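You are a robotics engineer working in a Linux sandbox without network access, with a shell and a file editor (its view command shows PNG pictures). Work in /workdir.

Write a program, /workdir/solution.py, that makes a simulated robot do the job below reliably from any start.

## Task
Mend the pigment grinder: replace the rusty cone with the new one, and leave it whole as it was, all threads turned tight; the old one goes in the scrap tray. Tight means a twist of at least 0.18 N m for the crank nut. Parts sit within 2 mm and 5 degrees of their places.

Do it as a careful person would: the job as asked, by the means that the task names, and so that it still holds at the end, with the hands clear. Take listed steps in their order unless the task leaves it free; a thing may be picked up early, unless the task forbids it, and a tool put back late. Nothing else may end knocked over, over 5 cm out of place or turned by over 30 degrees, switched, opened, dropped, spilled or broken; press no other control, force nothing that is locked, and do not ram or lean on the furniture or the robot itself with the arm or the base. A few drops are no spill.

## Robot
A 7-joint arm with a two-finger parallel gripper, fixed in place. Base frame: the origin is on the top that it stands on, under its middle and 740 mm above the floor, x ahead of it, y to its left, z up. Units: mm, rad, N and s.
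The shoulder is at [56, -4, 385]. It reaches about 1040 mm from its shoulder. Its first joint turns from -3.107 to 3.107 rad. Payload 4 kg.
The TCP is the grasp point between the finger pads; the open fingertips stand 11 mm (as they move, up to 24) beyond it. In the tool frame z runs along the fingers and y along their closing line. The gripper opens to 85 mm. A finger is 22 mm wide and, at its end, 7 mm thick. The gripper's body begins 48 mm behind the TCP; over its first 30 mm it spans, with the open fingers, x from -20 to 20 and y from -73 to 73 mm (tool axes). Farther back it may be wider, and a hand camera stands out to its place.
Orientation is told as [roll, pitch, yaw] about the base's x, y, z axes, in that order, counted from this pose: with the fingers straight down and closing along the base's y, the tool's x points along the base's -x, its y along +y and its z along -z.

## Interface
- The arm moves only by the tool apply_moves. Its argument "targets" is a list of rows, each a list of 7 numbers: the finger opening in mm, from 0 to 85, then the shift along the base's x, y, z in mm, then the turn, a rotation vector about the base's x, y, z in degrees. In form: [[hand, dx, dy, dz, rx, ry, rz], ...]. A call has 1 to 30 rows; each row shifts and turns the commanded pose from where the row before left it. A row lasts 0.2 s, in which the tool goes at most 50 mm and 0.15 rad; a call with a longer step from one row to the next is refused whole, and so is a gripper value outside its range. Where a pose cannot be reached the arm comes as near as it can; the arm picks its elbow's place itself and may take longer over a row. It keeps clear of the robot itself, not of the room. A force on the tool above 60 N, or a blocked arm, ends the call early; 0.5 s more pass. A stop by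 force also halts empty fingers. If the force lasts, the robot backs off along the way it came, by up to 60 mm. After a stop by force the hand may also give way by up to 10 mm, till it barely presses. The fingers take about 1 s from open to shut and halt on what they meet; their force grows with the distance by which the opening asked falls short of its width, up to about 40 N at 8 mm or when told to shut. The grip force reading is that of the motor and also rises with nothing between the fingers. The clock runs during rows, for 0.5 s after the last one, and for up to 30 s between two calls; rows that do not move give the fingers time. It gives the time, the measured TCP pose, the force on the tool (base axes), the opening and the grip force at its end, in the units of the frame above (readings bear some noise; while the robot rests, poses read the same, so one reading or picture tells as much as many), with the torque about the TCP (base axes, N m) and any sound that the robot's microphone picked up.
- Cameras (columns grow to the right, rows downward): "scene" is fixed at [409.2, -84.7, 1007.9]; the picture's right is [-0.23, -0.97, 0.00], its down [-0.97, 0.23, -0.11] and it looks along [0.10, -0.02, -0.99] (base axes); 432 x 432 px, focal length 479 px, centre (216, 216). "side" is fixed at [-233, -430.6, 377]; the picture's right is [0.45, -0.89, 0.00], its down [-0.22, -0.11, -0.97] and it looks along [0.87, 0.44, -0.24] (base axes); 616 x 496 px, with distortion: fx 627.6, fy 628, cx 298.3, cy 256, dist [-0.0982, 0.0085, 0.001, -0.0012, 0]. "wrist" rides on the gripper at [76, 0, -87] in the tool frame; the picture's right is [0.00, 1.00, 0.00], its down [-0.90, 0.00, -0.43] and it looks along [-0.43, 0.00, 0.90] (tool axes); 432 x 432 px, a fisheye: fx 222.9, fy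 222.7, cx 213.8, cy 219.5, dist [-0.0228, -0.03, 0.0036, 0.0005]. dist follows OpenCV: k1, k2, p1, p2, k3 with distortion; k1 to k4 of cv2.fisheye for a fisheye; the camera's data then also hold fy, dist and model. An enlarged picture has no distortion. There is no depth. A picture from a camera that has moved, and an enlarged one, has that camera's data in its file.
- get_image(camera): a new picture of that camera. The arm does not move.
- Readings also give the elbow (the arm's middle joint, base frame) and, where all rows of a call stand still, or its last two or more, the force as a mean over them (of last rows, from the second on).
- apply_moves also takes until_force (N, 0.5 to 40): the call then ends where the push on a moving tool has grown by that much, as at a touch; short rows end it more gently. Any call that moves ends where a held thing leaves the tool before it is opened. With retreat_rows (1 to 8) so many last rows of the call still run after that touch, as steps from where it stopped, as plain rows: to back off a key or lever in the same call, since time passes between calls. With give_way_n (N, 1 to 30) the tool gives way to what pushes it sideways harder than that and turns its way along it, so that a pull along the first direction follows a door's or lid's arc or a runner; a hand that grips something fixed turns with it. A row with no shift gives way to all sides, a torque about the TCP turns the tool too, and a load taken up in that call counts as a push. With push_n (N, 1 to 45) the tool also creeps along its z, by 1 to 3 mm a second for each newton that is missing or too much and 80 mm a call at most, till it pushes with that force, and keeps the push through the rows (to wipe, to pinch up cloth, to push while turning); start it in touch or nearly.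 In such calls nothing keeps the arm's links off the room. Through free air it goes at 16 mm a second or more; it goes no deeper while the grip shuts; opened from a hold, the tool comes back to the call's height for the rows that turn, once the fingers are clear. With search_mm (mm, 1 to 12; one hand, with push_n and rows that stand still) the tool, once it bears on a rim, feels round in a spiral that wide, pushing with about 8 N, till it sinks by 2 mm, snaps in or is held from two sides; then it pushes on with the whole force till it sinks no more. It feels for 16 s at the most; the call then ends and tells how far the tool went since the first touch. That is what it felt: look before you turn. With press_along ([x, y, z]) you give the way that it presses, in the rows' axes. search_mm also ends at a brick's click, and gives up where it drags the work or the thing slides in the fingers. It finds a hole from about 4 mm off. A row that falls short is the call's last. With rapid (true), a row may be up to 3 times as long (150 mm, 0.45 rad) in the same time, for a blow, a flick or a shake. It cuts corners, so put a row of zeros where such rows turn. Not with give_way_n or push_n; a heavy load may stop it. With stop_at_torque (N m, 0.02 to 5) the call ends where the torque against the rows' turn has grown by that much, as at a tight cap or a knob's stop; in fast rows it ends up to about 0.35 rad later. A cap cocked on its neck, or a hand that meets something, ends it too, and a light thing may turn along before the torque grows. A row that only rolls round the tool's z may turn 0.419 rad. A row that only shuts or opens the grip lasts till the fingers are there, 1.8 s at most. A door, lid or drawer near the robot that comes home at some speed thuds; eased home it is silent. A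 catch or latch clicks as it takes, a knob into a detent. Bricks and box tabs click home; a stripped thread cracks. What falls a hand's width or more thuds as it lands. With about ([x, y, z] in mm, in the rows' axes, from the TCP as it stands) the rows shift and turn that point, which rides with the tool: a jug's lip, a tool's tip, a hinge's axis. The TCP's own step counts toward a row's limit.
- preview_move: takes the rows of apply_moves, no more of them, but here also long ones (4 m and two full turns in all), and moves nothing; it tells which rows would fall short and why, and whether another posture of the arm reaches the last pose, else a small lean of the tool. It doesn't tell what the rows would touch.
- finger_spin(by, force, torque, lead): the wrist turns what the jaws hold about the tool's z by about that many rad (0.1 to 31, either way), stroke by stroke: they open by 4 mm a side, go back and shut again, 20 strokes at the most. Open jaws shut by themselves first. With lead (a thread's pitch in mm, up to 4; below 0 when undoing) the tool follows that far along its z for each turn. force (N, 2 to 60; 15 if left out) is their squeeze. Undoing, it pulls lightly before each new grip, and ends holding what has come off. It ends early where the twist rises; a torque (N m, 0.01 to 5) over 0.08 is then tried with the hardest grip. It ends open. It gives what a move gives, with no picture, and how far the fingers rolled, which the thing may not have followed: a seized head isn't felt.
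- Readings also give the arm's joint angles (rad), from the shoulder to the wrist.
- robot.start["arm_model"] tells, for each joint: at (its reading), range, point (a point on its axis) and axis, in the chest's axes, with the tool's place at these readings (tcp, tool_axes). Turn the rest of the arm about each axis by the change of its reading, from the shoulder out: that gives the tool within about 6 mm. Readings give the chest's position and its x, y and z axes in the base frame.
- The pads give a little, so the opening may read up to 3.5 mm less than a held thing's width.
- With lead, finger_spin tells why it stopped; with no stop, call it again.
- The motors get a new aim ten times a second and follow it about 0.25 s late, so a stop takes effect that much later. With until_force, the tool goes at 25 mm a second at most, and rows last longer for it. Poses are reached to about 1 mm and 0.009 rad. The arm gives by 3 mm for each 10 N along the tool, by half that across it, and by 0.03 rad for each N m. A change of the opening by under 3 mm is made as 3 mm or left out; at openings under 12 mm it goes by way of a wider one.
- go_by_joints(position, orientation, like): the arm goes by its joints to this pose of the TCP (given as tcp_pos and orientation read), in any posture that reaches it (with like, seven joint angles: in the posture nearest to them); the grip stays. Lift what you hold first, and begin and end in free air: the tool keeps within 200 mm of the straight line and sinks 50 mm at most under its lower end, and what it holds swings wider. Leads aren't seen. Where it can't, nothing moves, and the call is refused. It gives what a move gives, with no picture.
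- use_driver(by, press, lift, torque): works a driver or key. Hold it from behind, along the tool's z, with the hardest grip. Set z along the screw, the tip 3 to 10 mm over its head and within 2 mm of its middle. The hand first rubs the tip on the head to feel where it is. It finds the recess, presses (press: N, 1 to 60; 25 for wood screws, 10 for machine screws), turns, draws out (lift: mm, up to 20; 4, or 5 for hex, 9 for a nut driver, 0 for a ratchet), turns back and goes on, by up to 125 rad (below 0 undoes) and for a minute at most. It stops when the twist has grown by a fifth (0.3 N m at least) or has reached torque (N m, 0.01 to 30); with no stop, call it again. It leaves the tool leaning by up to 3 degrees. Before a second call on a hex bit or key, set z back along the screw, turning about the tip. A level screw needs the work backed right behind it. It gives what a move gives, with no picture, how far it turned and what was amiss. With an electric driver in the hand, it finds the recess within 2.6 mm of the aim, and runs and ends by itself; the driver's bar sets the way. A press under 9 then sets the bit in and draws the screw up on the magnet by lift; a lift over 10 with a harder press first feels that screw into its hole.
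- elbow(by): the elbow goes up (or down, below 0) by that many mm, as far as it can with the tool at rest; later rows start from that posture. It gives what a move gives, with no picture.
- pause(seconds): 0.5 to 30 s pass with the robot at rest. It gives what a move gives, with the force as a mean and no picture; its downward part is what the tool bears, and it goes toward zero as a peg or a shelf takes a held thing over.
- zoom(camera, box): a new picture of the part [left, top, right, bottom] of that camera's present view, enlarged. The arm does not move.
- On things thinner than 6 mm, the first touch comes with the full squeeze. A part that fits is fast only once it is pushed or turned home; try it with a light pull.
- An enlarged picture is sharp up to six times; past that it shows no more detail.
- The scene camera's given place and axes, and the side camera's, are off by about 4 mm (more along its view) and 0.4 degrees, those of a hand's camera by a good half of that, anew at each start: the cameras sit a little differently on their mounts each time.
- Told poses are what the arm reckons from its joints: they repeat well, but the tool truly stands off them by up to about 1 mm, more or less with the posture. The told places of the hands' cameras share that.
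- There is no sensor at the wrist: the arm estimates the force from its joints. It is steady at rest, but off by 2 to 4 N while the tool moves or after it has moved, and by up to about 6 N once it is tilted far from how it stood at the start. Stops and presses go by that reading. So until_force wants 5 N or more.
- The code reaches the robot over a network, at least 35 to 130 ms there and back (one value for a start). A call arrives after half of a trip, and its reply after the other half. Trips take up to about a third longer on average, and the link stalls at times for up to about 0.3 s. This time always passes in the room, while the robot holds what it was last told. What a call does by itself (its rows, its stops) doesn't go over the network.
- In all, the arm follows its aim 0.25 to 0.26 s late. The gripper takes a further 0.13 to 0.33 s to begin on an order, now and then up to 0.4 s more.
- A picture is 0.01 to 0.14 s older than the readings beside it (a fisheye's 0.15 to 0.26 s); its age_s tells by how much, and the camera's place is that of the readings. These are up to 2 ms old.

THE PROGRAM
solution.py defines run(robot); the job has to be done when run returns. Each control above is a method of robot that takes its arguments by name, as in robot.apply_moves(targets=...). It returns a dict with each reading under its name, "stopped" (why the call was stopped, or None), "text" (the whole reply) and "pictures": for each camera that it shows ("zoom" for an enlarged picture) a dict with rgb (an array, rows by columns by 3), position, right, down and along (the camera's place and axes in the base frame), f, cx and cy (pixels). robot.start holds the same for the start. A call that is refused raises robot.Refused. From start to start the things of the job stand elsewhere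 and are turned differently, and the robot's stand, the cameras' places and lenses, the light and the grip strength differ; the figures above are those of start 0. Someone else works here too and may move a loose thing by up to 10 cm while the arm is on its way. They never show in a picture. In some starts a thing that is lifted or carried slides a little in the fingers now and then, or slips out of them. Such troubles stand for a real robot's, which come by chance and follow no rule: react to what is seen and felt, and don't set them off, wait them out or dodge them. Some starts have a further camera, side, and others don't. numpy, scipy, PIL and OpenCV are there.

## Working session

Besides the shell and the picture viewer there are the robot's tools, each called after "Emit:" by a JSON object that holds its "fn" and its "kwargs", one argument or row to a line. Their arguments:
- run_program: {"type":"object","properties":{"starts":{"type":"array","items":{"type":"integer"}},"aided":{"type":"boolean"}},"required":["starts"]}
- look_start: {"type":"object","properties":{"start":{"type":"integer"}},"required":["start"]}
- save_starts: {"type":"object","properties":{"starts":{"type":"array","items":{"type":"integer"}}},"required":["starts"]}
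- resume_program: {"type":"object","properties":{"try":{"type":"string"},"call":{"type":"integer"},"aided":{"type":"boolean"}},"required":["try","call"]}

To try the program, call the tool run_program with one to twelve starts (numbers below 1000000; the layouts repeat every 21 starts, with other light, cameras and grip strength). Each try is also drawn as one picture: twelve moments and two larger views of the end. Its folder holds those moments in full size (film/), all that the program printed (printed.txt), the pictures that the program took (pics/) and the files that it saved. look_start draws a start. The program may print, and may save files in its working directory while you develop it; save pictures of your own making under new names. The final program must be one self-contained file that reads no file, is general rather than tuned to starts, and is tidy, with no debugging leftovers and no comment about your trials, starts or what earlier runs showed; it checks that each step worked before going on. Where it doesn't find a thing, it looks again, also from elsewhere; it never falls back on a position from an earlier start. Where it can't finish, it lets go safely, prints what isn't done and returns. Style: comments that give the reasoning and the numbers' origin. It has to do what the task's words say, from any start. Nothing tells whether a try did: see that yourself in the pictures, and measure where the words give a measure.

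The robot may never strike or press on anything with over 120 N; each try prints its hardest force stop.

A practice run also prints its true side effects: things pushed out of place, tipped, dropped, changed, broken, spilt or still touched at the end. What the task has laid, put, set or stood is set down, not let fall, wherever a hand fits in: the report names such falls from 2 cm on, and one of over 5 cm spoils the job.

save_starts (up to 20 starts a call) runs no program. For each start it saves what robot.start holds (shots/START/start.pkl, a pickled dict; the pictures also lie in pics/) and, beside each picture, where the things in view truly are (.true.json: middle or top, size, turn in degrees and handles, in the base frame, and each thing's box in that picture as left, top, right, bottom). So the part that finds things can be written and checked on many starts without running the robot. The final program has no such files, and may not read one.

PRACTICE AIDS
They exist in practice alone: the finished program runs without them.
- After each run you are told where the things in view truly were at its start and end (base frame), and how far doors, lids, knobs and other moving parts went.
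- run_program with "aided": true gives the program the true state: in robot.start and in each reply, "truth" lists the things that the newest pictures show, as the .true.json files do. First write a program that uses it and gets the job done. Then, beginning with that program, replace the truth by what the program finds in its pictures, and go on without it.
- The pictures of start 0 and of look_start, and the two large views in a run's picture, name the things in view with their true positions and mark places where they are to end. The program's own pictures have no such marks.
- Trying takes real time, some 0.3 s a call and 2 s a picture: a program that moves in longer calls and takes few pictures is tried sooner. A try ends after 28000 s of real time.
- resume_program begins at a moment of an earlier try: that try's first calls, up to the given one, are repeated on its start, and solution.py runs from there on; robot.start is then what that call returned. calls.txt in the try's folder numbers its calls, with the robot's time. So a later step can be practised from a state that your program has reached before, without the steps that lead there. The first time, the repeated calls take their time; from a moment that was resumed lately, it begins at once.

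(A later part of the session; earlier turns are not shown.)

```bash
cd /workdir && sed -n 860,1220p core.py
```

```text
        spread = np.array([2, 2, 4, 0.004, 0.004, 0.004, 10, 10, 0.6])  # camera, then grinder

        def misses(unknown):
            values, rows = unknown * spread, [unknown]
            for view, seen in sightings:
                view.correct(values[:6])
                miss = view.local(top + values[6:]) - seen
                depth = miss @ seen / length(seen)
                # 0.4 mm across the line of sight, from the arm; along it, from the rims' size.
                rows.append((miss - depth * seen / length(seen)) / 0.4)
                rows.append([depth / (0.7 * (length(seen) / 150) ** 2)])
            return np.concatenate(rows)

        stations = (0, 250, 0), (70, 190, 0), (0, 175, 0), (0, 175, 2), (0, 175, -2)
        for back, height, swing in stations:
            top = self.spindle + UP * (self.nut.seat + self.nut.top)
            place = self.spindle - way(heading) * back + UP * height
            arm.move(place, tool_axes(heading + swing), settle=True)
            view = arm.look(top - 20 * UP, 48)
            feet = [best_place(view, shape, self.spindle + UP * lift, UPRIGHT, 8)
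                    for lift in range(-6, 7, 3)]
            foot = feet[view.match(shape, feet, UPRIGHT).argmax()]
            foot, _ = refine([view], shape, foot, UPRIGHT, lift=4)
            if view.match(shape, foot, UPRIGHT)[0] < GOOD_MATCH - 0.1:
                raise Mishap("the nut can't be made out")
            sightings.append((view, view.local(foot + UP * top[2])))
            values = least_squares(misses, np.zeros(9), loss='soft_l1').x * spread
            arm.correction, self.spindle = values[:6], (top + values[6:]) * FLAT
        for part in self.stack:
            part.foot = self.spindle + UP * part.seat

    def search_places(self, first):
        """Middles of pictures that cover the bench within reach, from this point outwards."""
        yield first
        cells = self.bench.cells[::5, ::5].reshape(-1, 3)
        cells = cells[(self.bench.inset(cells) > 15) & (self.arm.radius(cells) < 800)]
        cells = cells[abs(cells - first).max(1) > 110]
        while len(cells):
            nearest = cells[length(cells - first).argmin()]
            place = cells[length(cells - nearest) < 150].mean(0)
            yield place
            cells = cells[(abs(cells - place).max(1) > 110) & (length(cells - nearest) > 30)]

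    def find_tray(self):
        for place in self.search_places(self.spindle if self.tray is None else self.tray):
            self.tray = blue_tray(self.look_down(place, 260), place, 250)
            if self.tray is not None:
                return
        raise Failure('the scrap tray is nowhere to be seen')

    def lose(self, part):
        part.lost = True
        if part in self.stack:
            self.stack.remove(part)

    def find_on_spindle(self, part):
        """What falls over the spindle mostly slides down it, though not always all the way."""
        arm = self.arm
        self.travel(self.spindle + UP * 220, tool_axes(arm.azimuth(self.spindle)))
        view = arm.look(self.spindle + 110 * UP, 85)
        feet = self.spindle + np.arange(part.seat, SPINDLE_TOP + 1)[:, None] * UP
        part.foot, part.axes = feet[view.match(part.round, feet, UPRIGHT, 1.0).argmax()], UPRIGHT
        if part.lever is not None:
            part.axes = best_yaw(view, part.lever, part.foot, np.arange(0, 2 * np.pi, 0.03))
        # Rust on the red base and black round the spindle have faint rims.
        seen = self.measure(part, GOOD_MATCH - 0.15)
        if not seen or length((part.foot - self.spindle) * FLAT) > 8:
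            return False
        part.level = part.seat if part.foot[2] < part.seat + 3 else part.foot[2]
        part.lost = False
        self.stack.append(part)
        return True

    def find(self, part):
        """Look for a part where it was last, then all over the bench."""
        arm = self.arm
        if arm.held:  # standing it up was cut short
            self.clear_away()
        first = arm.aim * FLAT if part.foot is None else part.foot * FLAT
        by_grinder = part.foot is not None and length(first - self.spindle) < 100
        if by_grinder and self.find_on_spindle(part):
            return
        for height in (SURVEY_HEIGHT, SURVEY_HEIGHT + 40):
            searched = []
            for place in self.search_places(first):
                view = self.look_down(place, 150, height)
                searched.append((view, place))
                for foot, axes in candidates(view, part, place + 3 * UP, 135)[:2]:
                    if self.is_unclaimed(foot, part):
                        part.foot, part.axes = foot, axes
                        # A part that lies upside down would seem to be sunk into the bench.
                        if self.measure(part) and part.foot[2] > -4:
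                            part.lost = False
                            return
            for view, place in searched:
                self.seek_fallen(part, view, place)
        raise Failure(f'the {part.name} is nowhere to be seen in a way that it can be taken')

    def is_unclaimed(self, feet, part):
        """Whether these places lie on the bench and aren't those of another part."""
        others = [other.foot for other in self.parts if other is not part and not other.lost]
        gaps = [length(feet - foot) - 20 for foot in others] + [self.bench.inset(feet) + 5]
        return np.min(gaps, 0) > 0

    def seek_fallen(self, part, view, place):
        """If the picture shows the part lying, stand it up; it then has to be found anew."""
        feet = grid(place, 135, 2.5).reshape(-1, 3)
        fallen = find_fallen(view, part, feet[self.is_unclaimed(feet, part)])
        if fallen:  # the leaflet shows the parts too, so the closer look stays above its height
            view = self.look_down(fallen.middle(), 70)
            fallen = find_fallen(view, part, grid(fallen.foot, 12, 1.0).reshape(-1, 3))
        if fallen:
            try:
                self.take_fallen(fallen)
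                self.roll_over(fallen)
            finally:
                part.foot = fallen.foot
            raise Mishap(f'the {part.name} had fallen over')

    def measure(self, part, least=GOOD_MATCH):
        """Height and tilt from two close pictures: a part may stand on the board, or its edge."""
        arm, views = self.arm, []
        axes = tool_axes(arm.azimuth(part.foot), arm.lean(part.foot))
        for side in (-35, 35):
            place = part.foot - axes[:, 2] * 130 + axes[:, 1] * side
            if length((place - self.spindle) * FLAT) < 170:
                place[2] = max(place[2], TRAVEL_HEIGHT)
            if views:
                arm.move(place, settle=True)
            else:
                self.travel(place, axes)
            views.append(arm.look(part.middle(), part.extent() + 8))
        sight = (views[0].origin - part.foot) / (views[0].origin - part.foot)[2]
        foot = best_place(views[0], part.shape, part.foot, part.axes, 10)
        feet = foot + np.arange(-12, 12, 0.5)[:, None] * sight  # all alike in the first picture
        foot = feet[views[1].match(part.shape, feet, part.axes, 0.6).argmax()]
        yaw = 0.05 * (part.lever is not None)
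        foot, axes = refine(views, part.shape, foot, part.axes, 4, 0.15, yaw)
        foot, axes = foot + (axes[:, 2] - UP) * part.mouth, turn(UP * yaw_of(axes))
        upright = refine(views, part.shape, foot, axes, 4, 0, yaw)
        leaning = best_tilt(views, part, foot, axes, grid(np.zeros(3), 0.5, 0.04).reshape(-1, 3))
        for _ in range(2):
            leaning = refine(views, part.shape, *leaning, 4, 0.15, yaw)
        scores = [np.mean([view.match(part.shape, *pose) for view in views])
                  for pose in (upright, leaning)]
        leans = scores[1] > scores[0] + 0.04  # more freedom always gains a little
        part.foot, part.axes = leaning if leans else upright
        feet = grid(part.foot, 0.9, 0.3)  # each picture shares the arm's error of up to 1 mm
        return (all(view.match(part.shape, feet, part.axes).max() > least for view in views)
                and any(has_colour(view, part, part.foot, part.axes) for view in views)
                and not all(lacks_knob(view, part, part.foot, part.axes) for view in views))

    def sight(self, part, half=8):
        """Measure anew a part that is in view. Tells whether it is about where it was."""
        view = self.arm.look(part.middle(), part.extent() + half / 2)
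        foot, axes = best_place(view, part.round, part.foot, part.axes, half), part.axes
        if part.lever is None:
            foot, axes = refine([view], part.shape, foot, axes)
        else:
            axes = best_yaw(view, part.lever, foot, yaw_of(axes) + np.arange(-0.4, 0.4, 0.02))
            foot, axes = refine([view], part.shape, foot, axes, yaw=0.05)
        if view.match(part.shape, foot, axes, 0.3)[0] < GOOD_MATCH - 0.2:  # black on black is faint
            return False
        part.foot, part.axes = foot, axes
        return True

    def sight_held(self):
        """Measure how the part sits in the hand: it may have slid or turned on the way."""
        arm, part = self.arm, self.arm.held
        part.foot, part.axes = arm.carried()
        view = arm.look(part.middle(), part.extent() + 4)
        yaw = 0.05 * (part.lever is not None)
        foot = best_place(view, part.shape, part.foot, part.axes, 8)
        foot, axes = refine([view], part.shape, foot, part.axes, 0, 0.02, yaw)
        moved = length(foot - part.foot) > 1.2
        if moved or view.match(part.shape, foot, axes, 0.3)[0] < GOOD_MATCH:
            feet = [best_place(view, part.round, part.foot - UP * drop, part.axes, 8)
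                    for drop in range(-12, 13, 3)]
            foot = feet[view.match(part.round, feet, part.axes, 0.4).argmax()]
            # Between flat pads it can turn only about their closing line.
            tilts = np.arange(-0.6, 0.6, 0.02)[:, None] * arm.axes[:, 1]
            foot, axes = best_tilt([view], part, foot, part.axes, tilts)
            for _ in range(2):
                foot, axes = refine([view], part.shape, foot, axes, 5, 0.1, yaw)
        if view.match(part.shape, foot, axes, 0.3)[0] > GOOD_MATCH - 0.05:
            part.foot, part.axes = foot, axes
            arm.hold(part)

    # ----- room for the hand

    def gap_to_things(self, points, ignore):
        """Level distance to the nearest thing known to stand on the bench."""
        discs = [(self.spindle, 72), (self.tray, 76)]
        if self.hopper in self.stack and ignore is not self.hopper:
            discs += [(spot, 45) for spot in self.kept_free]
        for part in self.parts:
            if part is not ignore and part not in self.stack and not part.lost:
                # The new cone has its board, 80 mm square, under or beside it.
                discs.append((part.foot, 70 if part is self.new else part.radius))
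                if part.lever is not None:
                    discs += [(part.foot + part.axes[:, 0] * x, 12) for x in (KNOB / 2, KNOB)]
        return np.min([length((points - at) * FLAT) - radius for at, radius in discs], 0)

    def room(self, part, feet, heading, opening):
        """The least gap that the open hand keeps to anything, round this part at these places."""
        ahead, side = way(heading), way(heading + np.pi / 2)
        tall = [(self.spindle, 34)]
        if self.crank in self.stack:
            tall.append((self.spindle + self.crank.axes[:, 0] * KNOB, 12))
        # Discs that cover the gripper's body and the camera; only tall things reach up to them.
        upper = [(feet + ahead * x + side * y, size)
                 for x, y, size in ((0, 0, 62), (0, 50, 28), (0, -50, 28), (75, 0, 45))]
        gaps = [length((disc - at) * FLAT) - size - radius
                for disc, size in upper for at, radius in tall]
        # The leaflet leans back from its foot, which leaves more room at their height.
        gaps += [self.bench.inset(disc) + 55 - size for disc, size in upper]
        for finger in feet + side * (opening / 2 + 4), feet - side * (opening / 2 + 4):
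            gaps += [self.gap_to_things(finger, part) - 12, self.bench.clearance(finger) - 10]
        return np.min(gaps, 0)

    def places_for(self, part):
        """Feet on bare bench that the arm can bring this part to."""
        arm, bench = self.arm, self.bench
        feet = bench.cells[::2, ::2].reshape(-1, 3)
        feet = feet[(bench.clearance(feet) > part.radius) & (arm.radius(feet) > WRIST_REACH[0] + 15)
                    & (arm.radius(feet) < WRIST_REACH[1] - 15)]
        # The way there must not lead over the leaflet.
        between = self.spindle + np.linspace(0.3, 1, 8)[:, None, None] * (feet - self.spindle)
        feet = feet[bench.inset(between).min(0) > part.radius]
        if not len(feet):
            raise Failure(f'there is no room on the bench for the {part.name}')
        return feet

    def free_spot(self, part):
        """The foot and heading at which to lay a part: roomy first, then near the grinder."""
        arm, bench, feet = self.arm, self.bench, self.places_for(part)
        heading = arm.azimuth(feet)
        gaps = [self.room(part, feet, heading, part.opening)]
        for along in (0,) if part.lever is None else (0, KNOB / 2, KNOB):
            at = feet + way(heading) * along
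            gaps += [bench.clearance(at) - part.radius, self.gap_to_things(at, part) - part.radius]
        gaps = np.min(gaps + [length(feet - spot) - 40 for spot in self.bad_spots], 0)
        if gaps.max() < 3:
            raise Failure(f'there is no room on the bench for the {part.name}')
        best = (np.minimum(gaps, 30) - 0.03 * length(feet - self.spindle)).argmax()
        return feet[best], heading[best]

    def gap_in_air(self, points, ignore):
        """How far these points keep from the spindle, from the low things and from the leaflet."""
        heights = points[..., 2]
        low = np.minimum(self.gap_to_things(points, ignore), self.bench.clearance(points))
        return np.min([np.maximum(length((points - self.spindle) * FLAT) - 28, heights - 135),
                       np.maximum(low, heights - self.hopper.top),
                       self.bench.inset(points) + 0.36 * heights], 0)  # it leans back 96 in 265

    def rolling_spot(self, part):
        """The foot and heading at which the hand has room to lean over with a fallen part."""
        arm, feet = self.arm, self.places_for(part)
        # Balls (x, y, z from the pads' ends, radius) for fingers, knuckles, camera, body and wrist.
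        reach = part.opening / 2 + part.push + 4
        hand = np.array([(0, reach, 0, 12), (0, -reach, 0, 12), (0, 50, -70, 24), (0, -50, -70, 24),
                         (76, 0, -105, 35), *((0, 0, -z, 46) for z in (120, 190, 260)),
                         (0, 0, -WRIST - PAD_END, 70)])
        headings, room = np.arange(0, 2 * np.pi, 0.2), []
        for heading in headings:
            held = tool_axes(heading) @ arm.grasp[1]
            roll = turn(held @ part.roll)
            balls = feet + (hand[:, :3] @ (roll @ tool_axes(heading)).T + UP * part.pinch)[:, None]
            hull = feet + ((part.hull[::12] - UP * part.pinch) @ (roll @ held).T * FLAT)[:, None]
            wrist = arm.radius(balls[-1])
            swing = abs(wrap(heading - arm.azimuth(feet)))  # the lean adds to the last joint's
            room.append(np.min([*self.gap_in_air(balls, part) - hand[:, 3:],
                                *self.gap_in_air(hull, part) - 5, 100 * (1.8 - swing),
                                wrist - WRIST_REACH[0], WRIST_REACH[1] - wrist], 0))
        self._room=[np.max(room),0]
        if np.max(room) < -15:  # the discs round the things on the bench are that generous
            raise Failure(f'there is no room on the bench to stand the {part.name} up')
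        merit = np.minimum(room, 25) - 0.02 * length(feet - self.spindle)
        heading, foot = np.unravel_index(merit.argmax(), merit.shape)
        return feet[foot], headings[heading]

    def approach(self, part):
        """The tool's axes and opening for taking a part: along its axis, turned to where there is
        room, and with the fingers less wide where there is little."""
        arm = self.arm
        azimuth = arm.azimuth(part.foot)
        tilt = arm.lean(part.foot, tilt_of(part.axes[:, 2]))
        if part.lever is not None:  # the fingers go on either side of the crank's arm
            swings = wrap(yaw_of(part.axes) - azimuth + part.grips)
        elif part in self.stack or length(tilt - tilt_of(part.axes[:, 2])) > 0.03:
            swings = np.zeros(1)  # flat pads allow a lean only about their closing line
        else:
            swings = np.arange(-2.5, 2.6, 0.25)
        for opening in part.opening, part.width + 9:
            gaps = np.minimum(self.room(part, part.foot, azimuth + swings, opening), 15)
            if part in self.stack or gaps.max() > 0:
                break
        best = (gaps * (part not in self.stack) - 2 * abs(swings)).argmax()
        return tool_axes(azimuth + swings[best], tilt), opening

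    # ----- handling

    def pick(self, part):
        """Take a part, looking again at each stage of the way down: it may have been moved."""
        arm = self.arm
        if arm.held is part:
            return
        if part.lost:
            self.find(part)
        if part in self.stack:
            self.hover_over_grinder()
        axes, opening = self.approach(part)
        arm.opening = opening

        def grip_point():
            return part.foot + part.axes[:, 2] * part.pinch - axes[:, 2] * PAD_END

        clear = part.top - part.pinch + 5  # from here up the fingertips are over the part
        for stage, lift in enumerate((clear + 35, clear + 6, 0)):
            was = part.foot
            place = grip_point() - axes[:, 2] * lift
            if stage == 0:
                self.travel(place, axes)
                arrived = True
            else:
                arrived = arm.move(place, step=5, settle=True, until_force=12)
            seen = self.sight(part)
            if not seen or (stage and length(part.foot - was) > 3) or not arrived:
                if not seen:
                    self.lose(part)
                arm.move(arm.aim - axes[:, 2] * 30)
                raise Mishap(f"the {part.name} isn't where it was")
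        self.grip(part)
        self.take_up(part)

    def grip(self, part):
        arm, opening = self.arm, self.arm.opening
        arm.fingers(max(part.width - 12, 0))  # 8 mm short of the width gives the full squeeze
        if abs(arm.gap - part.width + 1) > 3:
            arm.fingers(opening)
            self.lose(part)
            raise Mishap(f"the fingers didn't close on the {part.name}")

    def take_up(self, part):
        """Measure the gripped part while its height is still known, and lift it clear."""
        arm = self.arm
        self.sight(part, 3)
        arm.hold(part)
        if part in self.stack:
            self.stack.remove(part)
        self.rise()

    def hover_over_grinder(self):
        """Measure the spindle's place from close by, in the posture that will work on it."""
        arm = self.arm
        heading = arm.azimuth(self.spindle)
        height = TRAVEL_HEIGHT + (arm.held.top if arm.held else 0)
        self.travel(self.spindle - way(heading) * 40 + UP * height, tool_axes(heading))
        if not self.sight_grinder(arm.look(self.spindle + 105 * UP, 55)):
            self.follow_grinder()
```

```bash
cd /workdir && sed -n 1220,1560p core.py
```

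```text
    def follow_grinder(self):
        """Find the grinder anew. If it has been turned, the parts' directions turn with it."""
        self.find_grinder([self.spindle] + list(self.search_places(self.spindle)))
        view = self.look_down(self.spindle + 30 * UP, 100, 260)
        axes = self.sight_base(view, yaw_of(self.base_axes) + np.arange(-0.78, 0.78, 0.02))
        change = axes @ self.base_axes.T
        if abs(yaw_of(change)) > 0.05:  # less is the error of measuring
            self.base_axes = axes
            for part in self.parts:
                part.home += yaw_of(change)
                part.axes = change @ part.axes if part in self.stack else part.axes
        raise Mishap("the grinder isn't where it was")

    def upright_axes(self, heading):
        """The tool's axes at about this heading with which the held part is upright."""
        axes = tool_axes(heading)
        return turn(-tilt_of(axes @ self.arm.grasp[1][:, 2])) @ axes

    def lower(self, foot):
        """Lower the held part till it bears, and tell how far above this place that is."""
        arm = self.arm
        for force in (TOUCH, TOUCH + 3):  # the first stop may be no more than a wrong reading
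            touched = not arm.carry(foot - 7 * UP, step=2.5, until_force=force)
            above = arm.carried()[0][2] - foot[2]
            if above < 1.5:
                break
        if touched and above > 3:  # it may have slid down in the fingers
            self.sight_held()
        return arm.carried()[0][2] - foot[2] if touched else -np.inf

    def release(self):
        arm, part = self.arm, self.arm.held
        part.foot, part.axes = arm.carried()
        arm.held = None
        arm.fingers(part.opening)
        arm.move(arm.aim - arm.aim_axes[:, 2] * 50, settle=True)

    def set_down(self, foot, axes):
        """Set the held part down on a level surface and check that it stands there."""
        arm, part = self.arm, self.arm.held
        self.rise()
        arm.carry(foot * FLAT + UP * CARRY_HEIGHT, axes)
        arm.carry(foot + 40 * UP, settle=True)
        self.sight_held()
        arm.carry(foot + 6 * UP, step=5, until_force=TOUCH)
        if abs(self.lower(foot)) > 4:
            self.bad_spots.append(foot)
            raise Mishap(f"the {part.name} didn't come to bear where it should")
        self.release()
        part.foot, part.axes = part.foot * FLAT + UP * foot[2], turn(UP * yaw_of(part.axes))
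        part.lost = not self.sight(part)

    def take_fallen(self, part):
        arm = self.arm
        axes, arm.opening = self.approach(part)
        if self.room(part, part.foot, yaw_of(axes), arm.opening) < -20:  # the gaps have margins
            raise Failure(f"the {part.name} lies where the hand can't get at it")
        place = part.foot + UP * part.pinch - axes[:, 2] * PAD_END
        self.travel(place - axes[:, 2] * 40, axes)
        arm.move(place, step=5, settle=True, until_force=12)
        self.grip(part)
        arm.hold(part)
        if part.name == 'hopper':  # it could be stood on either end
            top = arm.axes[:, 0] * (1 if self.faces_chamfer(part.middle()) else -1)
            part.roll *= np.sign(top @ part.axes[:, 0])
        self.rise()

    def faces_chamfer(self, middle):
        """Whether the lying hopper turns its top to the camera: only that is chamfered inside."""
        axes = self.arm.axes @ turn([0, np.pi / 2, 0])
        end = middle + axes[:, 2] * self.hopper.top / 2
        view = self.arm.look(end, 38)
        scores = []
        for inner in [rim(0, 25), rim(-1, 24)], [rim(0, 24)]:
            shape = np.vstack([rim(0, 27), rim(-1, 28, NEAR), *inner])
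            pose = refine([view], shape, best_place(view, shape, end, axes, 4), axes, 2, 0.03)
            scores.append(view.match(shape, *pose)[0])
        return scores[0] > scores[1]

    def roll_over(self, part):
        """Take a fallen part to free bench, turn it past its balance and let it settle."""
        arm = self.arm
        foot, heading = self.rolling_spot(part)
        part.foot = foot
        level = self.upright_axes(heading)
        leaning = turn(level @ arm.grasp[1] @ part.roll) @ level
        # The hand leans and rights itself high up. Low down the wrist is nearly straight, so the
        # arm would swing its elbow out instead. It goes gently: a round knob is a poor hold.
        arm.carry(foot + UP * CARRY_HEIGHT, level, step=20)
        for height, axes in (LEAN_HEIGHT, level), (LEAN_HEIGHT, leaning), (75, leaning):
            arm.move(foot + UP * height - axes[:, 2] * PAD_END, axes, step=20)
        at, axes = arm.carried()
        arm.move(arm.aim - UP * (at[2] + (part.hull @ axes[2]).min() - 1), step=4, until_force=TOUCH)
        arm.held = None
        arm.fingers(part.opening)
        arm.move(arm.aim + arm.aim_axes[:, 1] * part.push, step=4, until_force=12)
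        arm.move(arm.aim - arm.aim_axes[:, 2] * 50)
        self.rise(LEAN_HEIGHT)
        arm.move(arm.aim, level)

    def park(self, part):
        if part is self.nut and part in self.stack:
            self.unscrew()
        self.pick(part)
        foot, heading = self.free_spot(part)
        if part.lever is not None:
            heading += wrap(2 * (yaw_of(self.arm.axes) - yaw_of(self.arm.carried()[1]))) / 2
        self.set_down(foot, self.upright_axes(heading))

    def scrap(self):
        arm = self.arm
        self.pick(self.rusty)
        view = self.look_down(self.tray - way(arm.azimuth(self.tray)) * 10, 170, 230)
        tray = blue_tray(view, self.tray, 160)
        if tray is None:
            self.find_tray()
        else:
            self.tray = tray
        floor = self.tray + 4 * UP
        self.set_down(floor, tool_axes(arm.azimuth(floor), arm.lean(floor)))
        if not self.rusty.lost:
            view = arm.look(self.rusty.middle(), 60)
            if within(view.colours(self.rusty.foot + rim(0, 27)[:, :3]), BLUE).mean() > 0.4:
                return
        raise Mishap("the rusty cone isn't in the tray")

    def bring_over_spindle(self, heading=None):
        """Hold the part upright 5 mm over the spindle: at this heading, or as it used to point."""
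        arm = self.arm

        def axes():
            home = arm.held.home + yaw_of(arm.axes) - yaw_of(arm.carried()[1])
            return self.upright_axes(home if heading is None else heading)

        self.rise()
        arm.carry(self.spindle + UP * CARRY_HEIGHT, axes(), settle=True)
        # The part hides the tip from here, but enough shows to tell that the grinder has stayed.
        view = arm.look(self.spindle + 40 * UP, 90)
        shape = np.vstack([BASE, self.stack_shape()])
        if length(best_place(view, shape, self.spindle, self.base_axes, 15) - self.spindle) > 3:
            self.follow_grinder()
        self.sight_held()
        arm.carry(self.spindle + UP * (SPINDLE_TOP + 10), axes(), step=8)
        arm.carry(self.spindle + UP * (SPINDLE_TOP + 5), settle=True)

    def line_up_hopper(self):
        """The recess forgives 1.5 mm and has no lead-in. In one picture, and at nearly one height,
        its rim and the hopper's edge can be lined up free of the camera's and the arm's errors."""
        arm = self.arm
        edge = rim(1, 28, NEAR, 96)
        mouth = np.vstack([rim(RECESS_TOP, radius, NEAR, 96) for radius in (29.5, 33.2)])
        arm.carry(self.spindle + UP * (RECESS_TOP + 4), step=5, settle=True, until_force=10)
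        for _ in range(5):  # the joints stick, so a move ends up to 1 mm off
            view = arm.look(self.spindle + UP * (RECESS_TOP + 10), 44)
            here = locate(view, edge, *arm.carried(), 1.6)
            miss = (locate(view, mouth, self.spindle, UPRIGHT, 1.6) - here) * FLAT
            if length(miss) < 0.7:
                break
            arm.move(arm.aim + miss * 0.8, settle=True)

    def push_past(self, height):
        """Lower the held part to this height; if it bears on a rim, feel round for the way in."""
        arm = self.arm
        arm.move(arm.aim + UP * (height - arm.carried()[0][2]), step=2, until_force=TOUCH)
        if arm.carried()[0][2] > height + 1.5:
            still = [(arm.aim, arm.aim_axes)] * 3
            arm.follow(still, push_n=10, search_mm=4, press_along=[0, 0, -1])
        if arm.carried()[0][2] > height + 2:
            self.sight_held()  # the search may have gone in with the part slid down in the fingers
        if arm.carried()[0][2] > height + 2:
            raise Mishap(f"the {arm.held.name} won't go on")

    def fit(self, part):
        arm = self.arm
        if part.lost:
            self.find(part)
        self.hover_over_grinder()
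        self.pick(part)
        # Only the crank's direction shows, and the new cone never had one.
        self.bring_over_spindle(None if part is self.crank else arm.azimuth(self.spindle))
        if part is self.hopper:  # it clears the spindle and the cone
            self.line_up_hopper()
            self.push_past(part.seat + 2)
        else:
            self.push_past(SPINDLE_TOP - 7)
        foot = arm.carried()[0] * FLAT + UP * part.seat
        if arm.carried()[0][2] > part.seat + 8:
            arm.carry(foot + 6 * UP, step=5, until_force=12)
        if abs(self.lower(foot)) > 3:
            raise Mishap(f"the {part.name} doesn't reach its seat")
        self.release()
        self.stack.append(part)
        part.level = part.seat
        part.foot, part.axes = self.spindle + UP * part.seat, turn(UP * yaw_of(part.axes))
        if not self.sight(part) or length((part.foot - self.spindle) * FLAT) > 2.5:
            self.lose(part)
            raise Mishap(f"the {part.name} doesn't sit in its place")
        turned = abs(wrap(yaw_of(part.axes) - part.home))
        if part is self.crank and turned > 0.045:  # half of the 5 degrees allowed
            raise Mishap('the crank points another way than it did')

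    # ----- the thread

    def turn_nut(self, sense):
        """One stroke, with the wrist wound up for it first: 1 undoes and -1 screws down."""
        arm, nut = self.arm, self.nut
        arm.fingers(nut.width + 8)
        heading = arm.azimuth(self.spindle)
        wound = wrap(yaw_of(arm.aim_axes) - heading)
        arm.move(self.spindle + UP * (nut.level + nut.pinch + PAD_END), tool_axes(heading + wound))
        if abs(sense * STROKE / 2 + wound) > 0.01:
            arm.roll(-sense * STROKE / 2 - wound, self.spindle)
        arm.fingers(nut.width - 12)
        if abs(arm.gap - nut.width + 1) > 3:
            arm.fingers(nut.opening)
            raise Mishap("the fingers didn't close on the nut")
        arm.roll(sense * STROKE, self.spindle, sense * RISE)
        nut.level = np.clip(nut.level + sense * RISE, nut.seat, NUT_FREE)

    def nut_is_loose(self):
        """Pull by 3 mm. A thread that holds bends the arm by that much with under 10 N."""
        arm = self.arm
        start, before = arm.aim, arm.position[2]
        arm.move(start + 3 * UP)
        loose = arm.position[2] - before > 1.6
        if not loose:
            arm.move(start)
        return loose

    def reach_for_nut(self, sense):
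        arm, nut = self.arm, self.nut
        arm.opening = nut.opening
        heading = arm.azimuth(self.spindle) - sense * STROKE / 2
        self.travel(self.spindle + UP * 180, tool_axes(heading))
        was = self.spindle
        if not self.sight_grinder(arm.look(self.spindle + 120 * UP, 50)):
            self.follow_grinder()
        if length(self.spindle - was) < 1.5:  # the place from five sides beats that from one
            self.spindle = was
        arm.move(self.spindle + UP * (nut.level + nut.pinch + PAD_END), step=5, until_force=12)

    def unscrew(self):
        arm, nut = self.arm, self.nut
        self.reach_for_nut(1)
        for _ in range(16):  # the thread is 8 mm long, which takes ten
            self.turn_nut(1)
            if nut.level > NUT_FREE - 2 and self.nut_is_loose():
                nut.foot = arm.position - UP * (nut.pinch + PAD_END)
                return self.take_up(nut)
        arm.fingers(nut.opening)
        raise Failure("the nut won't come off")

    def start_thread(self):
        arm, nut = self.arm, self.nut
        self.hover_over_grinder()
        self.pick(nut)
        self.bring_over_spindle(arm.azimuth(self.spindle) + STROKE / 2)
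        arm.move(arm.aim - 13 * UP, step=1.5, until_force=6)
        if arm.carried()[0][2] > NUT_FREE + 2.5:  # it may have slid down in the fingers
            self.sight_held()
        # A push alone may make the thread catch, so a nut is given up only if it is loose.
        if abs(arm.carried()[0][2] - NUT_FREE) > 3 and self.nut_is_loose():
            raise Mishap("the nut doesn't sit on the spindle's tip")
        arm.move(arm.aim * FLAT + UP * (arm.position[2] - 1.5))  # 5 N
        arm.roll(-STROKE, arm.carried()[0], -RISE)
        arm.move(arm.position + UP)
        if self.nut_is_loose():
            raise Mishap("the nut's thread didn't catch")
        arm.held, nut.level = None, NUT_FREE - RISE / 2
        self.stack.append(nut)

    def screw_on(self):
        arm, nut = self.arm, self.nut
        if nut.lost:
            self.find(nut)
        if nut in self.stack and nut.level < NUT_FREE:
            self.reach_for_nut(-1)
        else:
            self.start_thread()
        while nut.level > nut.seat + RISE:
            self.turn_nut(-1)
        # One stop may be a wrong reading, so it has to come twice more on the spot. Weak
        # fingers slip before the full torque, and get a smaller margin.
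        stops = 0
        for torque in [TIGHT] * 6 + [0.8 * TIGHT] * 6:
            turned, stopped = arm.tighten(2 * np.pi, PITCH, torque)
            stops = stopped * (stops + 1 if turned < 0.4 else 1)
            if stops == 3:
                break
        else:
            raise Failure("the nut doesn't get tight")
        nut.level = nut.seat
        arm.fingers(nut.opening)
        self.rise()
        self.inspect()

    def inspect(self):
        """A nut that is tight but stands high has caught askew, and has to come off again."""
        nut = self.nut
        nut.foot, nut.axes = self.spindle + UP * nut.seat, UPRIGHT
        if not self.measure(nut, GOOD_MATCH - 0.15):
            raise Mishap("the nut can't be made out")
        if nut.foot[2] > nut.seat + 3:
            nut.level = min(nut.foot[2], NUT_FREE)
            self.unscrew()
            raise Mishap("the nut got tight before it was down")

    def clear_away(self):
        """Leave nothing in the hand, and the hand well clear of the work."""
        part = self.arm.held
        try:
            if part is not None:
                foot, heading = self.free_spot(part)
                self.set_down(foot, self.upright_axes(heading))
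        except (Mishap, Failure):
            if self.arm.held:
                self.lower(self.arm.carried()[0] * FLAT)
                self.release()
        if self.arm.opening < 30:
            self.arm.fingers(50)
        self.rise(280)


def run(robot):
    job = Job(robot)
    steps = job.steps()
    try:
        while steps:
            job.attempt(steps[0][1])
            steps.pop(0)
    except (Failure, robot.Refused) as reason:
        print(f'Stopped: {reason}. Not done: {"; ".join(name for name, _ in steps)}.')
    try:
        job.attempt(job.clear_away)
    except (Failure, robot.Refused) as reason:
        print(f"The hand couldn't be taken clear: {reason}.")
```

```bash
cd /workdir && cat tail.py; echo ------; cat x_lay.py; echo ------; cat q17.py; echo -----; cat x_rec.py; echo ----; cat mkx.py; echo; cat smoke.py
```

```text
# ======================================================================= DEV HARNESS
import pickle as _pk, sys as _sys, traceback as _tb, time as _time
_LOG=[]; _META=[]; _T={}; _S={'depth':0,'job':None,'clock':0,'last':{}}
_N={'rusty cone':'rusty cone','new cone':'new cone','hopper':'grinder hopper','cover':'hopper cover','crank':'grinder crank','nut':'crank nut'}
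def _f(x):
    if isinstance(x,np.ndarray):
        if x.shape==(3,3): return 'R(%.1f,%.1f,y%.1f)'%(*np.degrees(tilt_of(x[:,2]*np.sign(x[2,2]))[:2]),np.degrees(yaw_of(x)))
        return '['+' '.join('%.1f'%v for v in x.ravel()[:9])+']'
    if isinstance(x,(list,tuple)): return '('+' '.join(_f(v) for v in x[:9])+')'
    if isinstance(x,Part): return x.name
    if isinstance(x,(float,np.floating)): return '%.2f'%x
    if isinstance(x,View): return 'v%d'%getattr(x,'n',-1)
    return str(x)[:160]
def _log(*a): _LOG.append('%5.0f '%_S['clock']+' '*_S['depth']+' '.join(_f(x) for x in a))
def _true(p):
    t=_T.get(_N[p.name])
    if not t: return None
    c=np.array(t['centre']); c[2]=t['foot_top_z'][0] if t['tilt']<8 else c[2]-p.top/2
    if p.name=='crank': c-=29.3*way(np.radians(t['yaw']))
    return c
def _err(p):
    c=_true(p)
    if c is None or p.foot is None: return ''
    t=_T[_N[p.name]]; return 'err'+_f(p.foot-c)+' ttilt %s tyaw %s'%(t['tilt'],t['yaw'])
class _Robot:
    def __init__(s,r): s._r=r; s.start=r.start; s.Refused=r.Refused; s._n=0; s._note(r.start)
    def _note(s,rep):
        _S['clock']=rep.get('clock',_S['clock']) or _S['clock']
        for t in rep.get('truth',[]):
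            o=_T.get(t['name']); _T[t['name']]=t; j=_S['job']; held=j and j.arm.held and _N[j.arm.held.name]
            if o and 'centre' in t and t['name']!=held and not (j and j.arm.gap<29 and t['name']=='crank nut') and t['name'] in list(_N.values())+['pigment grinder','spares board','letter r block','scrap tray','grinder leaflet'] and length(np.subtract(o['centre'],t['centre']))>2.5 and not (t['name']=='crank nut' and length(np.subtract(o['centre'],t['centre']))<4):
                _log('!! MOVED',t['name'],o['centre'],o.get('yaw'),'->',t['centre'],t.get('yaw'),t.get('tilt'))
        extra=[l for l in rep['text'].split('\n') if l.strip() and not l.startswith(('clock','tcp_pos','orientation','force','mean force','wrist_t','finger_gap','grip_f','joint','elbow','chest')) and 'changed by as much' not in l]
        return extra
    def __getattr__(s,name):
        def call(**k):
            rep=getattr(s._r,name)(**k); s._n+=1; _S['q']=rep.get('joint angles'); extra=s._note(rep)
            if name=='zoom': _S['pic']=rep['pictures']['zoom']
            elif name=='pause': _log('.pause',rep['wrist_torque'][2],rep['force'])
            else:
                o={a:b for a,b in k.items() if a!='targets'}
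                if o or [e for e in extra if 'stops so far' not in e] or VERBOSE: _log('.c%d'%s._n,len(k.get('targets',[])),' '.join(f'{a[:7]}={b}' for a,b in o.items()),rep['tcp_pos'],'F',rep['force'],'tz',rep['wrist_torque'][2],'gap',rep['finger_gap'],' | '.join(e[:110] for e in extra if 'stops so far' not in e).replace('; the commanded pose is now the measured one',''))
            return rep
        return call
VERBOSE=False
def _wrap(cls,name,after=None,before=False):
    fn=getattr(cls,name)
    def w(self,*a,**k):
        if before: _log('>',name,*a,'q',_S.get('q') and [_S['q'][i] for i in (2,4,5,6)]); _S['depth']+=1
        try: r=fn(self,*a,**k)
        except (Mishap,Failure) as e:
            if not getattr(e,'told',0): e.told=1; _log('!! '+type(e).__name__,e)
            raise
        finally:
            if before: _S['depth']-=1
        if after: _log(name,*after(self,a,r))
        return r
    setattr(cls,name,w)
_look=Arm.look
def _look2(self,point,radius):
    v=_look(self,point,radius); v.n=len(_META); j=_S['job']; fr=_sys._getframe(1); tag=[]
    while fr and len(tag)<2:
        if fr.f_code.co_name not in ('w','look_down','<listcomp>'): tag.append(fr.f_code.co_name)
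        fr=fr.f_back
    pic=_S['pic']
    _META.append(dict(pic,rgb=cv2.imencode('.png',pic['rgb'])[1],tag='.'.join(tag),p=self.position,R=self.axes,gap=self.gap,truth=dict(_T),held=self.held and self.held.name,cal=self.correction,wood=v.wood,point=point,
        parts={p.name:(p.foot,p.axes) for p in j.parts},spindle=j.spindle,stack=[p.name for p in j.stack],clock=_S['clock']))
    _S['view']=v; return v
Arm.look=_look2
def _sc(p): return _S['view'],_S['view'].match(p.shape,p.foot,p.axes,0.3)[0]
def _gerr(j): return 'err'+_f((j.spindle-_T['pigment grinder']['centre'])*FLAT) if 'pigment grinder' in _T else ''
for _n in ('survey','park','scrap','fit','screw_on','unscrew','start_thread','find','find_tray','find_grinder','clear_away','find_on_spindle','follow_grinder','line_up_hopper','roll_over','take_fallen'): _wrap(Job,_n,before=True)
_wrap(Job,'sight',lambda j,a,r:(a[0],r,*_sc(a[0]),a[0].foot,a[0].axes,_err(a[0])))
_wrap(Job,'measure',lambda j,a,r:(a[0],r,*_sc(a[0]),a[0].foot,a[0].axes,_err(a[0])))
_wrap(Job,'sight_held',lambda j,a,r:(j.arm.held,*_sc(j.arm.held),'grasp',j.arm.grasp[0],j.arm.held.axes,_err(j.arm.held)))
_wrap(Job,'sight_grinder',lambda j,a,r:(r,a[0],a[0].match(j.stack_shape(),j.spindle,UPRIGHT,0.4)[0],a[0].match(SPINDLE_TIP,j.spindle,UPRIGHT)[0],j.spindle,_gerr(j)))
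_wrap(Job,'sight_base',lambda j,a,r:(r,_T.get('pigment grinder',{}).get('yaw')))
_wrap(Job,'calibrate',lambda j,a,r:(_S.setdefault('first',[_T.get(n,{}).get('yaw') for n in ('crank nut','grinder crank','pigment grinder')]),j.arm.correction[:3],np.degrees(j.arm.correction[3:])*10,j.spindle,_gerr(j)))
_wrap(Job,'free_spot',lambda j,a,r:(a[0],r))
_wrap(Job,'rolling_spot',lambda j,a,r:(r,np.degrees(wrap(r[1]-j.arm.azimuth(r[0]))),'x.k',(j.arm.grasp[1][0,0]),a[0].roll,'room',j._room[0]))
_wrap(Job,'faces_chamfer',lambda j,a,r:(r,_S['view'],a[0]))
_wrap(Job,'lower',lambda j,a,r:(r,))
_wrap(Job,'nut_is_loose',lambda j,a,r:(r,j.arm.position,_T.get('crank nut',{}).get('foot_top_z')))
_wrap(Arm,'hold',lambda s,a,r:(a[0],s.grasp[0],'gap',s.gap))
_wrap(Arm,'tighten',lambda s,a,r:(r,[(_T.get(n,{}).get('foot_top_z',[0])[0],_T.get(n,{}).get('yaw')) for n in ('crank nut','grinder crank','pigment grinder')],_S.get('first')))
_fc=find_fallen
def find_fallen(view,part,feet):
    p=_fc(view,part,feet); sc=p and view.match(p.shape,p.foot,p.axes,0.3)[0]; _log('fallen ',view,sc,p and (p.foot,p.axes,p.roll,p.pinch),[_T[_N[part.name]][k] for k in('centre','tilt')] if _N[part.name] in _T else ''); return p
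_init=Job.__init__
def _init2(self,robot): _init(self,robot); _S['job']=self
Job.__init__=_init2
_run=run
def run(robot):
    t=_time.process_time()
    try: _run(_Robot(robot))
    except Exception: _LOG.append(_tb.format_exc()); print(_LOG[-1][-200:])
    finally:
        j=_S['job']; _log('END cpu',_time.process_time()-t,'tray',j.tray,'crank angle',np.degrees(j.crank.home),{n:(_T[n]['centre'],_T[n]['yaw'],_T[n]['tilt']) for n in ('pigment grinder','grinder crank') if n in _T})
        open('log.txt','w').write('\n'.join(_LOG)+'\n'); _pk.dump(_META,open('views.pkl','wb'))
        print('mishaps:',[l.split('!!')[1][8:50] for l in _LOG if '!! Mis' in l or 'MOVED grinder leaflet' in l][:6], 'leant' in ''.join(_LOG))
# ---- state for resuming
import zlib as _z, base64 as _b64
def _dump(j):
    d={k:v for k,v in j.__dict__.items() if k in('spindle','base_axes','tray','bad_spots','kept_free')}
    d['stack']=[p.name for p in j.stack]; d['parts']={p.name:{k:getattr(p,k) for k in('foot','axes','level','home','lost')} for p in j.parts}
    d['arm']={k:v for k,v in j.arm.__dict__.items() if k not in('robot','held','lens')}; d['held']=j.arm.held and j.arm.held.name
    d['lens']={k:(v if k!='rgb' else np.zeros((v.shape[0],1),np.uint8)) for k,v in j.arm.lens.items()}
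    d['bench']=j.bench and (j.bench.cells[170,170],j.bench.to_edge.round().astype(np.int16),np.minimum(j.bench.to_thing,120).round().astype(np.int16))
    return d
def _load(robot,text):
    d=_pk.loads(_z.decompress(_b64.b64decode(text))); j=Job.__new__(Job); j.robot=robot; j.arm=a=Arm.__new__(Arm); a.robot=robot
    a.__dict__.update(d['arm']); a.lens=d['lens']; a.read(robot.start)
    if length(a.aim-a.position)>5: a.aim,a.aim_axes=a.position,a.axes
    j.parts=make_parts(); j.rusty,j.new,j.hopper,j.cover,j.crank,j.nut=j.parts; by={p.name:p for p in j.parts}
    for n,s in d['parts'].items(): by[n].__dict__.update(s)
    a.held=by.get(d['held']); j.stack=[by[n] for n in d['stack']]
    for k in('spindle','base_axes','tray','bad_spots','kept_free'): setattr(j,k,d.get(k,[]))
    j.bench=None
    if d['bench']:
        j.bench=b=Bench.__new__(Bench); b.cells=grid(d['bench'][0],510,Bench.STEP); b.to_edge,b.to_thing=(x.astype(float) for x in d['bench'][1:])
    _S['job']=j; return j
_att=Job.attempt
def _att2(self,step):
    _S['k']=_S.get('k',-1)+1
    try: open('state_%d_call%d.txt'%(_S['k'],self.robot._n),'wb').write(_b64.b64encode(_z.compress(_pk.dumps(_dump(self)))))
    except Exception as e: _log('no state',e)
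    return _att(self,step)
Job.attempt=_att2
------
def _run(robot):
    j=Job(robot); a=j.arm; out=[]; steps=j.steps()
    def tt(p): t=_T[_N[p.name]]; return 't%d'%t['tilt']
    def lay(p,roll,drop):
        j.attempt(lambda: j.pick(p))
        p.push=0; p.roll=a.grasp[1][1]*0.9 if p is not j.crank else a.grasp[1][0]*0.9
        p.hull=np.vstack([rim(0,p.radius+8)[:,:3],rim(p.top,p.radius+8)[:,:3]]+([p.lever[:,:3]] if p is j.crank else []))
        foot,heading=j.rolling_spot(p); level=j.upright_axes(heading); lean=turn(level@a.grasp[1]@p.roll*roll/0.9)@level
        a.carry(foot+UP*CARRY_HEIGHT,level)
        for h,ax in (280,level),(280,lean),(drop,lean): a.move(foot+UP*h-ax[:,2]*PAD_END,ax)
        a.held=None; a.fingers(80); j.rise(280); a.move(a.aim,level)
        p.foot=foot; j.lose(p); j.look_down(foot,200); out.append('| %s laid %s'%(p.name[:3],tt(p))); _log('LAID',_T[_N[p.name]])
    def test(p,n,*how):
        for _ in range(n):
            try: lay(p,*how)
            except (Mishap,Failure) as e: out.append('| nolay %s'%e); return
            j.attempt(lambda: j.find(p)); out.append('-> '+tt(p))
    try:
        for k,(name,step) in enumerate(steps[:7]):
            if k==2: test(j.crank,1,1.15,80)
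            if k==4: test(j.hopper,1,1.15,70)
            if k==5: test(j.rusty,1,1.3,100)
            if k==6: test(j.new,1,1.3,100)
            j.attempt(step)
    except Failure as e: out.append('FAIL %s'%e)
    print(' '.join(out))
    j.attempt(j.clear_away)
------
import glob,pickle,sys,numpy as np
src=open('core.py').read()+open('tail.py').read(); G={'__name__':'x'}; exec(src,G)
st=pickle.load(open('shots/0/start.pkl','rb'))
class R: start=st
def load(run,k):
    f=glob.glob(f'{run}/state_{k}_call*.txt'); return G['_load'](R,open(f[0]).read()) if f else None
tool_axes=G['tool_axes']
if __name__=='__main__':
  for run in sys.argv[1:]:
    row=[]
    for name,k in (('crank',3),('hopper',5),('rusty',5),('new',6),('hopper',7),('crank',9)):
        j=load(run,k)
        if j is None: continue
        p=getattr(j,name); j.lose(p); f=G['fallen_poses'](p)[3 if name=='crank' else 0]; r=[]
        for g in f.grips:
            j.arm.grasp=(np.zeros(3),tool_axes(g).T); j._room=[-99,-99]
            try: j.rolling_spot(f)
            except G['Failure']: pass
            r.append('%d'%j._room[0])
        row.append('%s %s'%(name[:3],','.join(r)))
    print(run[5:],' | '.join(row))
-----
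def _run(robot):
    j=_load(robot,STATE); a=j.arm; p=getattr(j,PART); j.lose(p); p.foot=a.position*FLAT; a.held=None; a.opening=a.gap
    for name,step in j.steps()[FROM:TO]: j.attempt(step); print('done',name)
    j.attempt(j.clear_away)
PART='hopper'; FROM=7; TO=8
----
import sys
run,k,x=sys.argv[1:4]
import glob
f=glob.glob(f'runs/{run}/state_{k}_call*.txt')[0]
open('solution.py','w').write(open('core.py').read()+open('tail.py').read()+"STATE='%s'\n"%open(f).read()+open(x).read())
print(f)

# offline shape check of the planning code
from vv import *
M=views('012_start10'); 
class A(C.Arm):
    def __init__(s): s.pivot=np.array([60.,0,0]); s.held=None
j=C.Job.__new__(C.Job); j.arm=A(); j.parts=C.make_parts(); j.rusty,j.new,j.hopper,j.cover,j.crank,j.nut=j.parts
m=M[22]; j.spindle=m['spindle']; j.tray=np.array([470,553.,0]); j.bad_spots=[]; j.kept_free=[]
j.bench=C.Bench([V(M[k]) for k in (8,9,10)],j.spindle); j.stack=[j.rusty,j.hopper,j.cover,j.crank]
for p in j.parts: p.foot,p.axes=m['parts'][p.name]; p.lost=False
if __name__=='__main__':
    for p in j.parts: a,o=j.approach(p); print(p.name,round(np.degrees(C.yaw_of(a))),o,np.round(j.free_spot(p)[0]))
```

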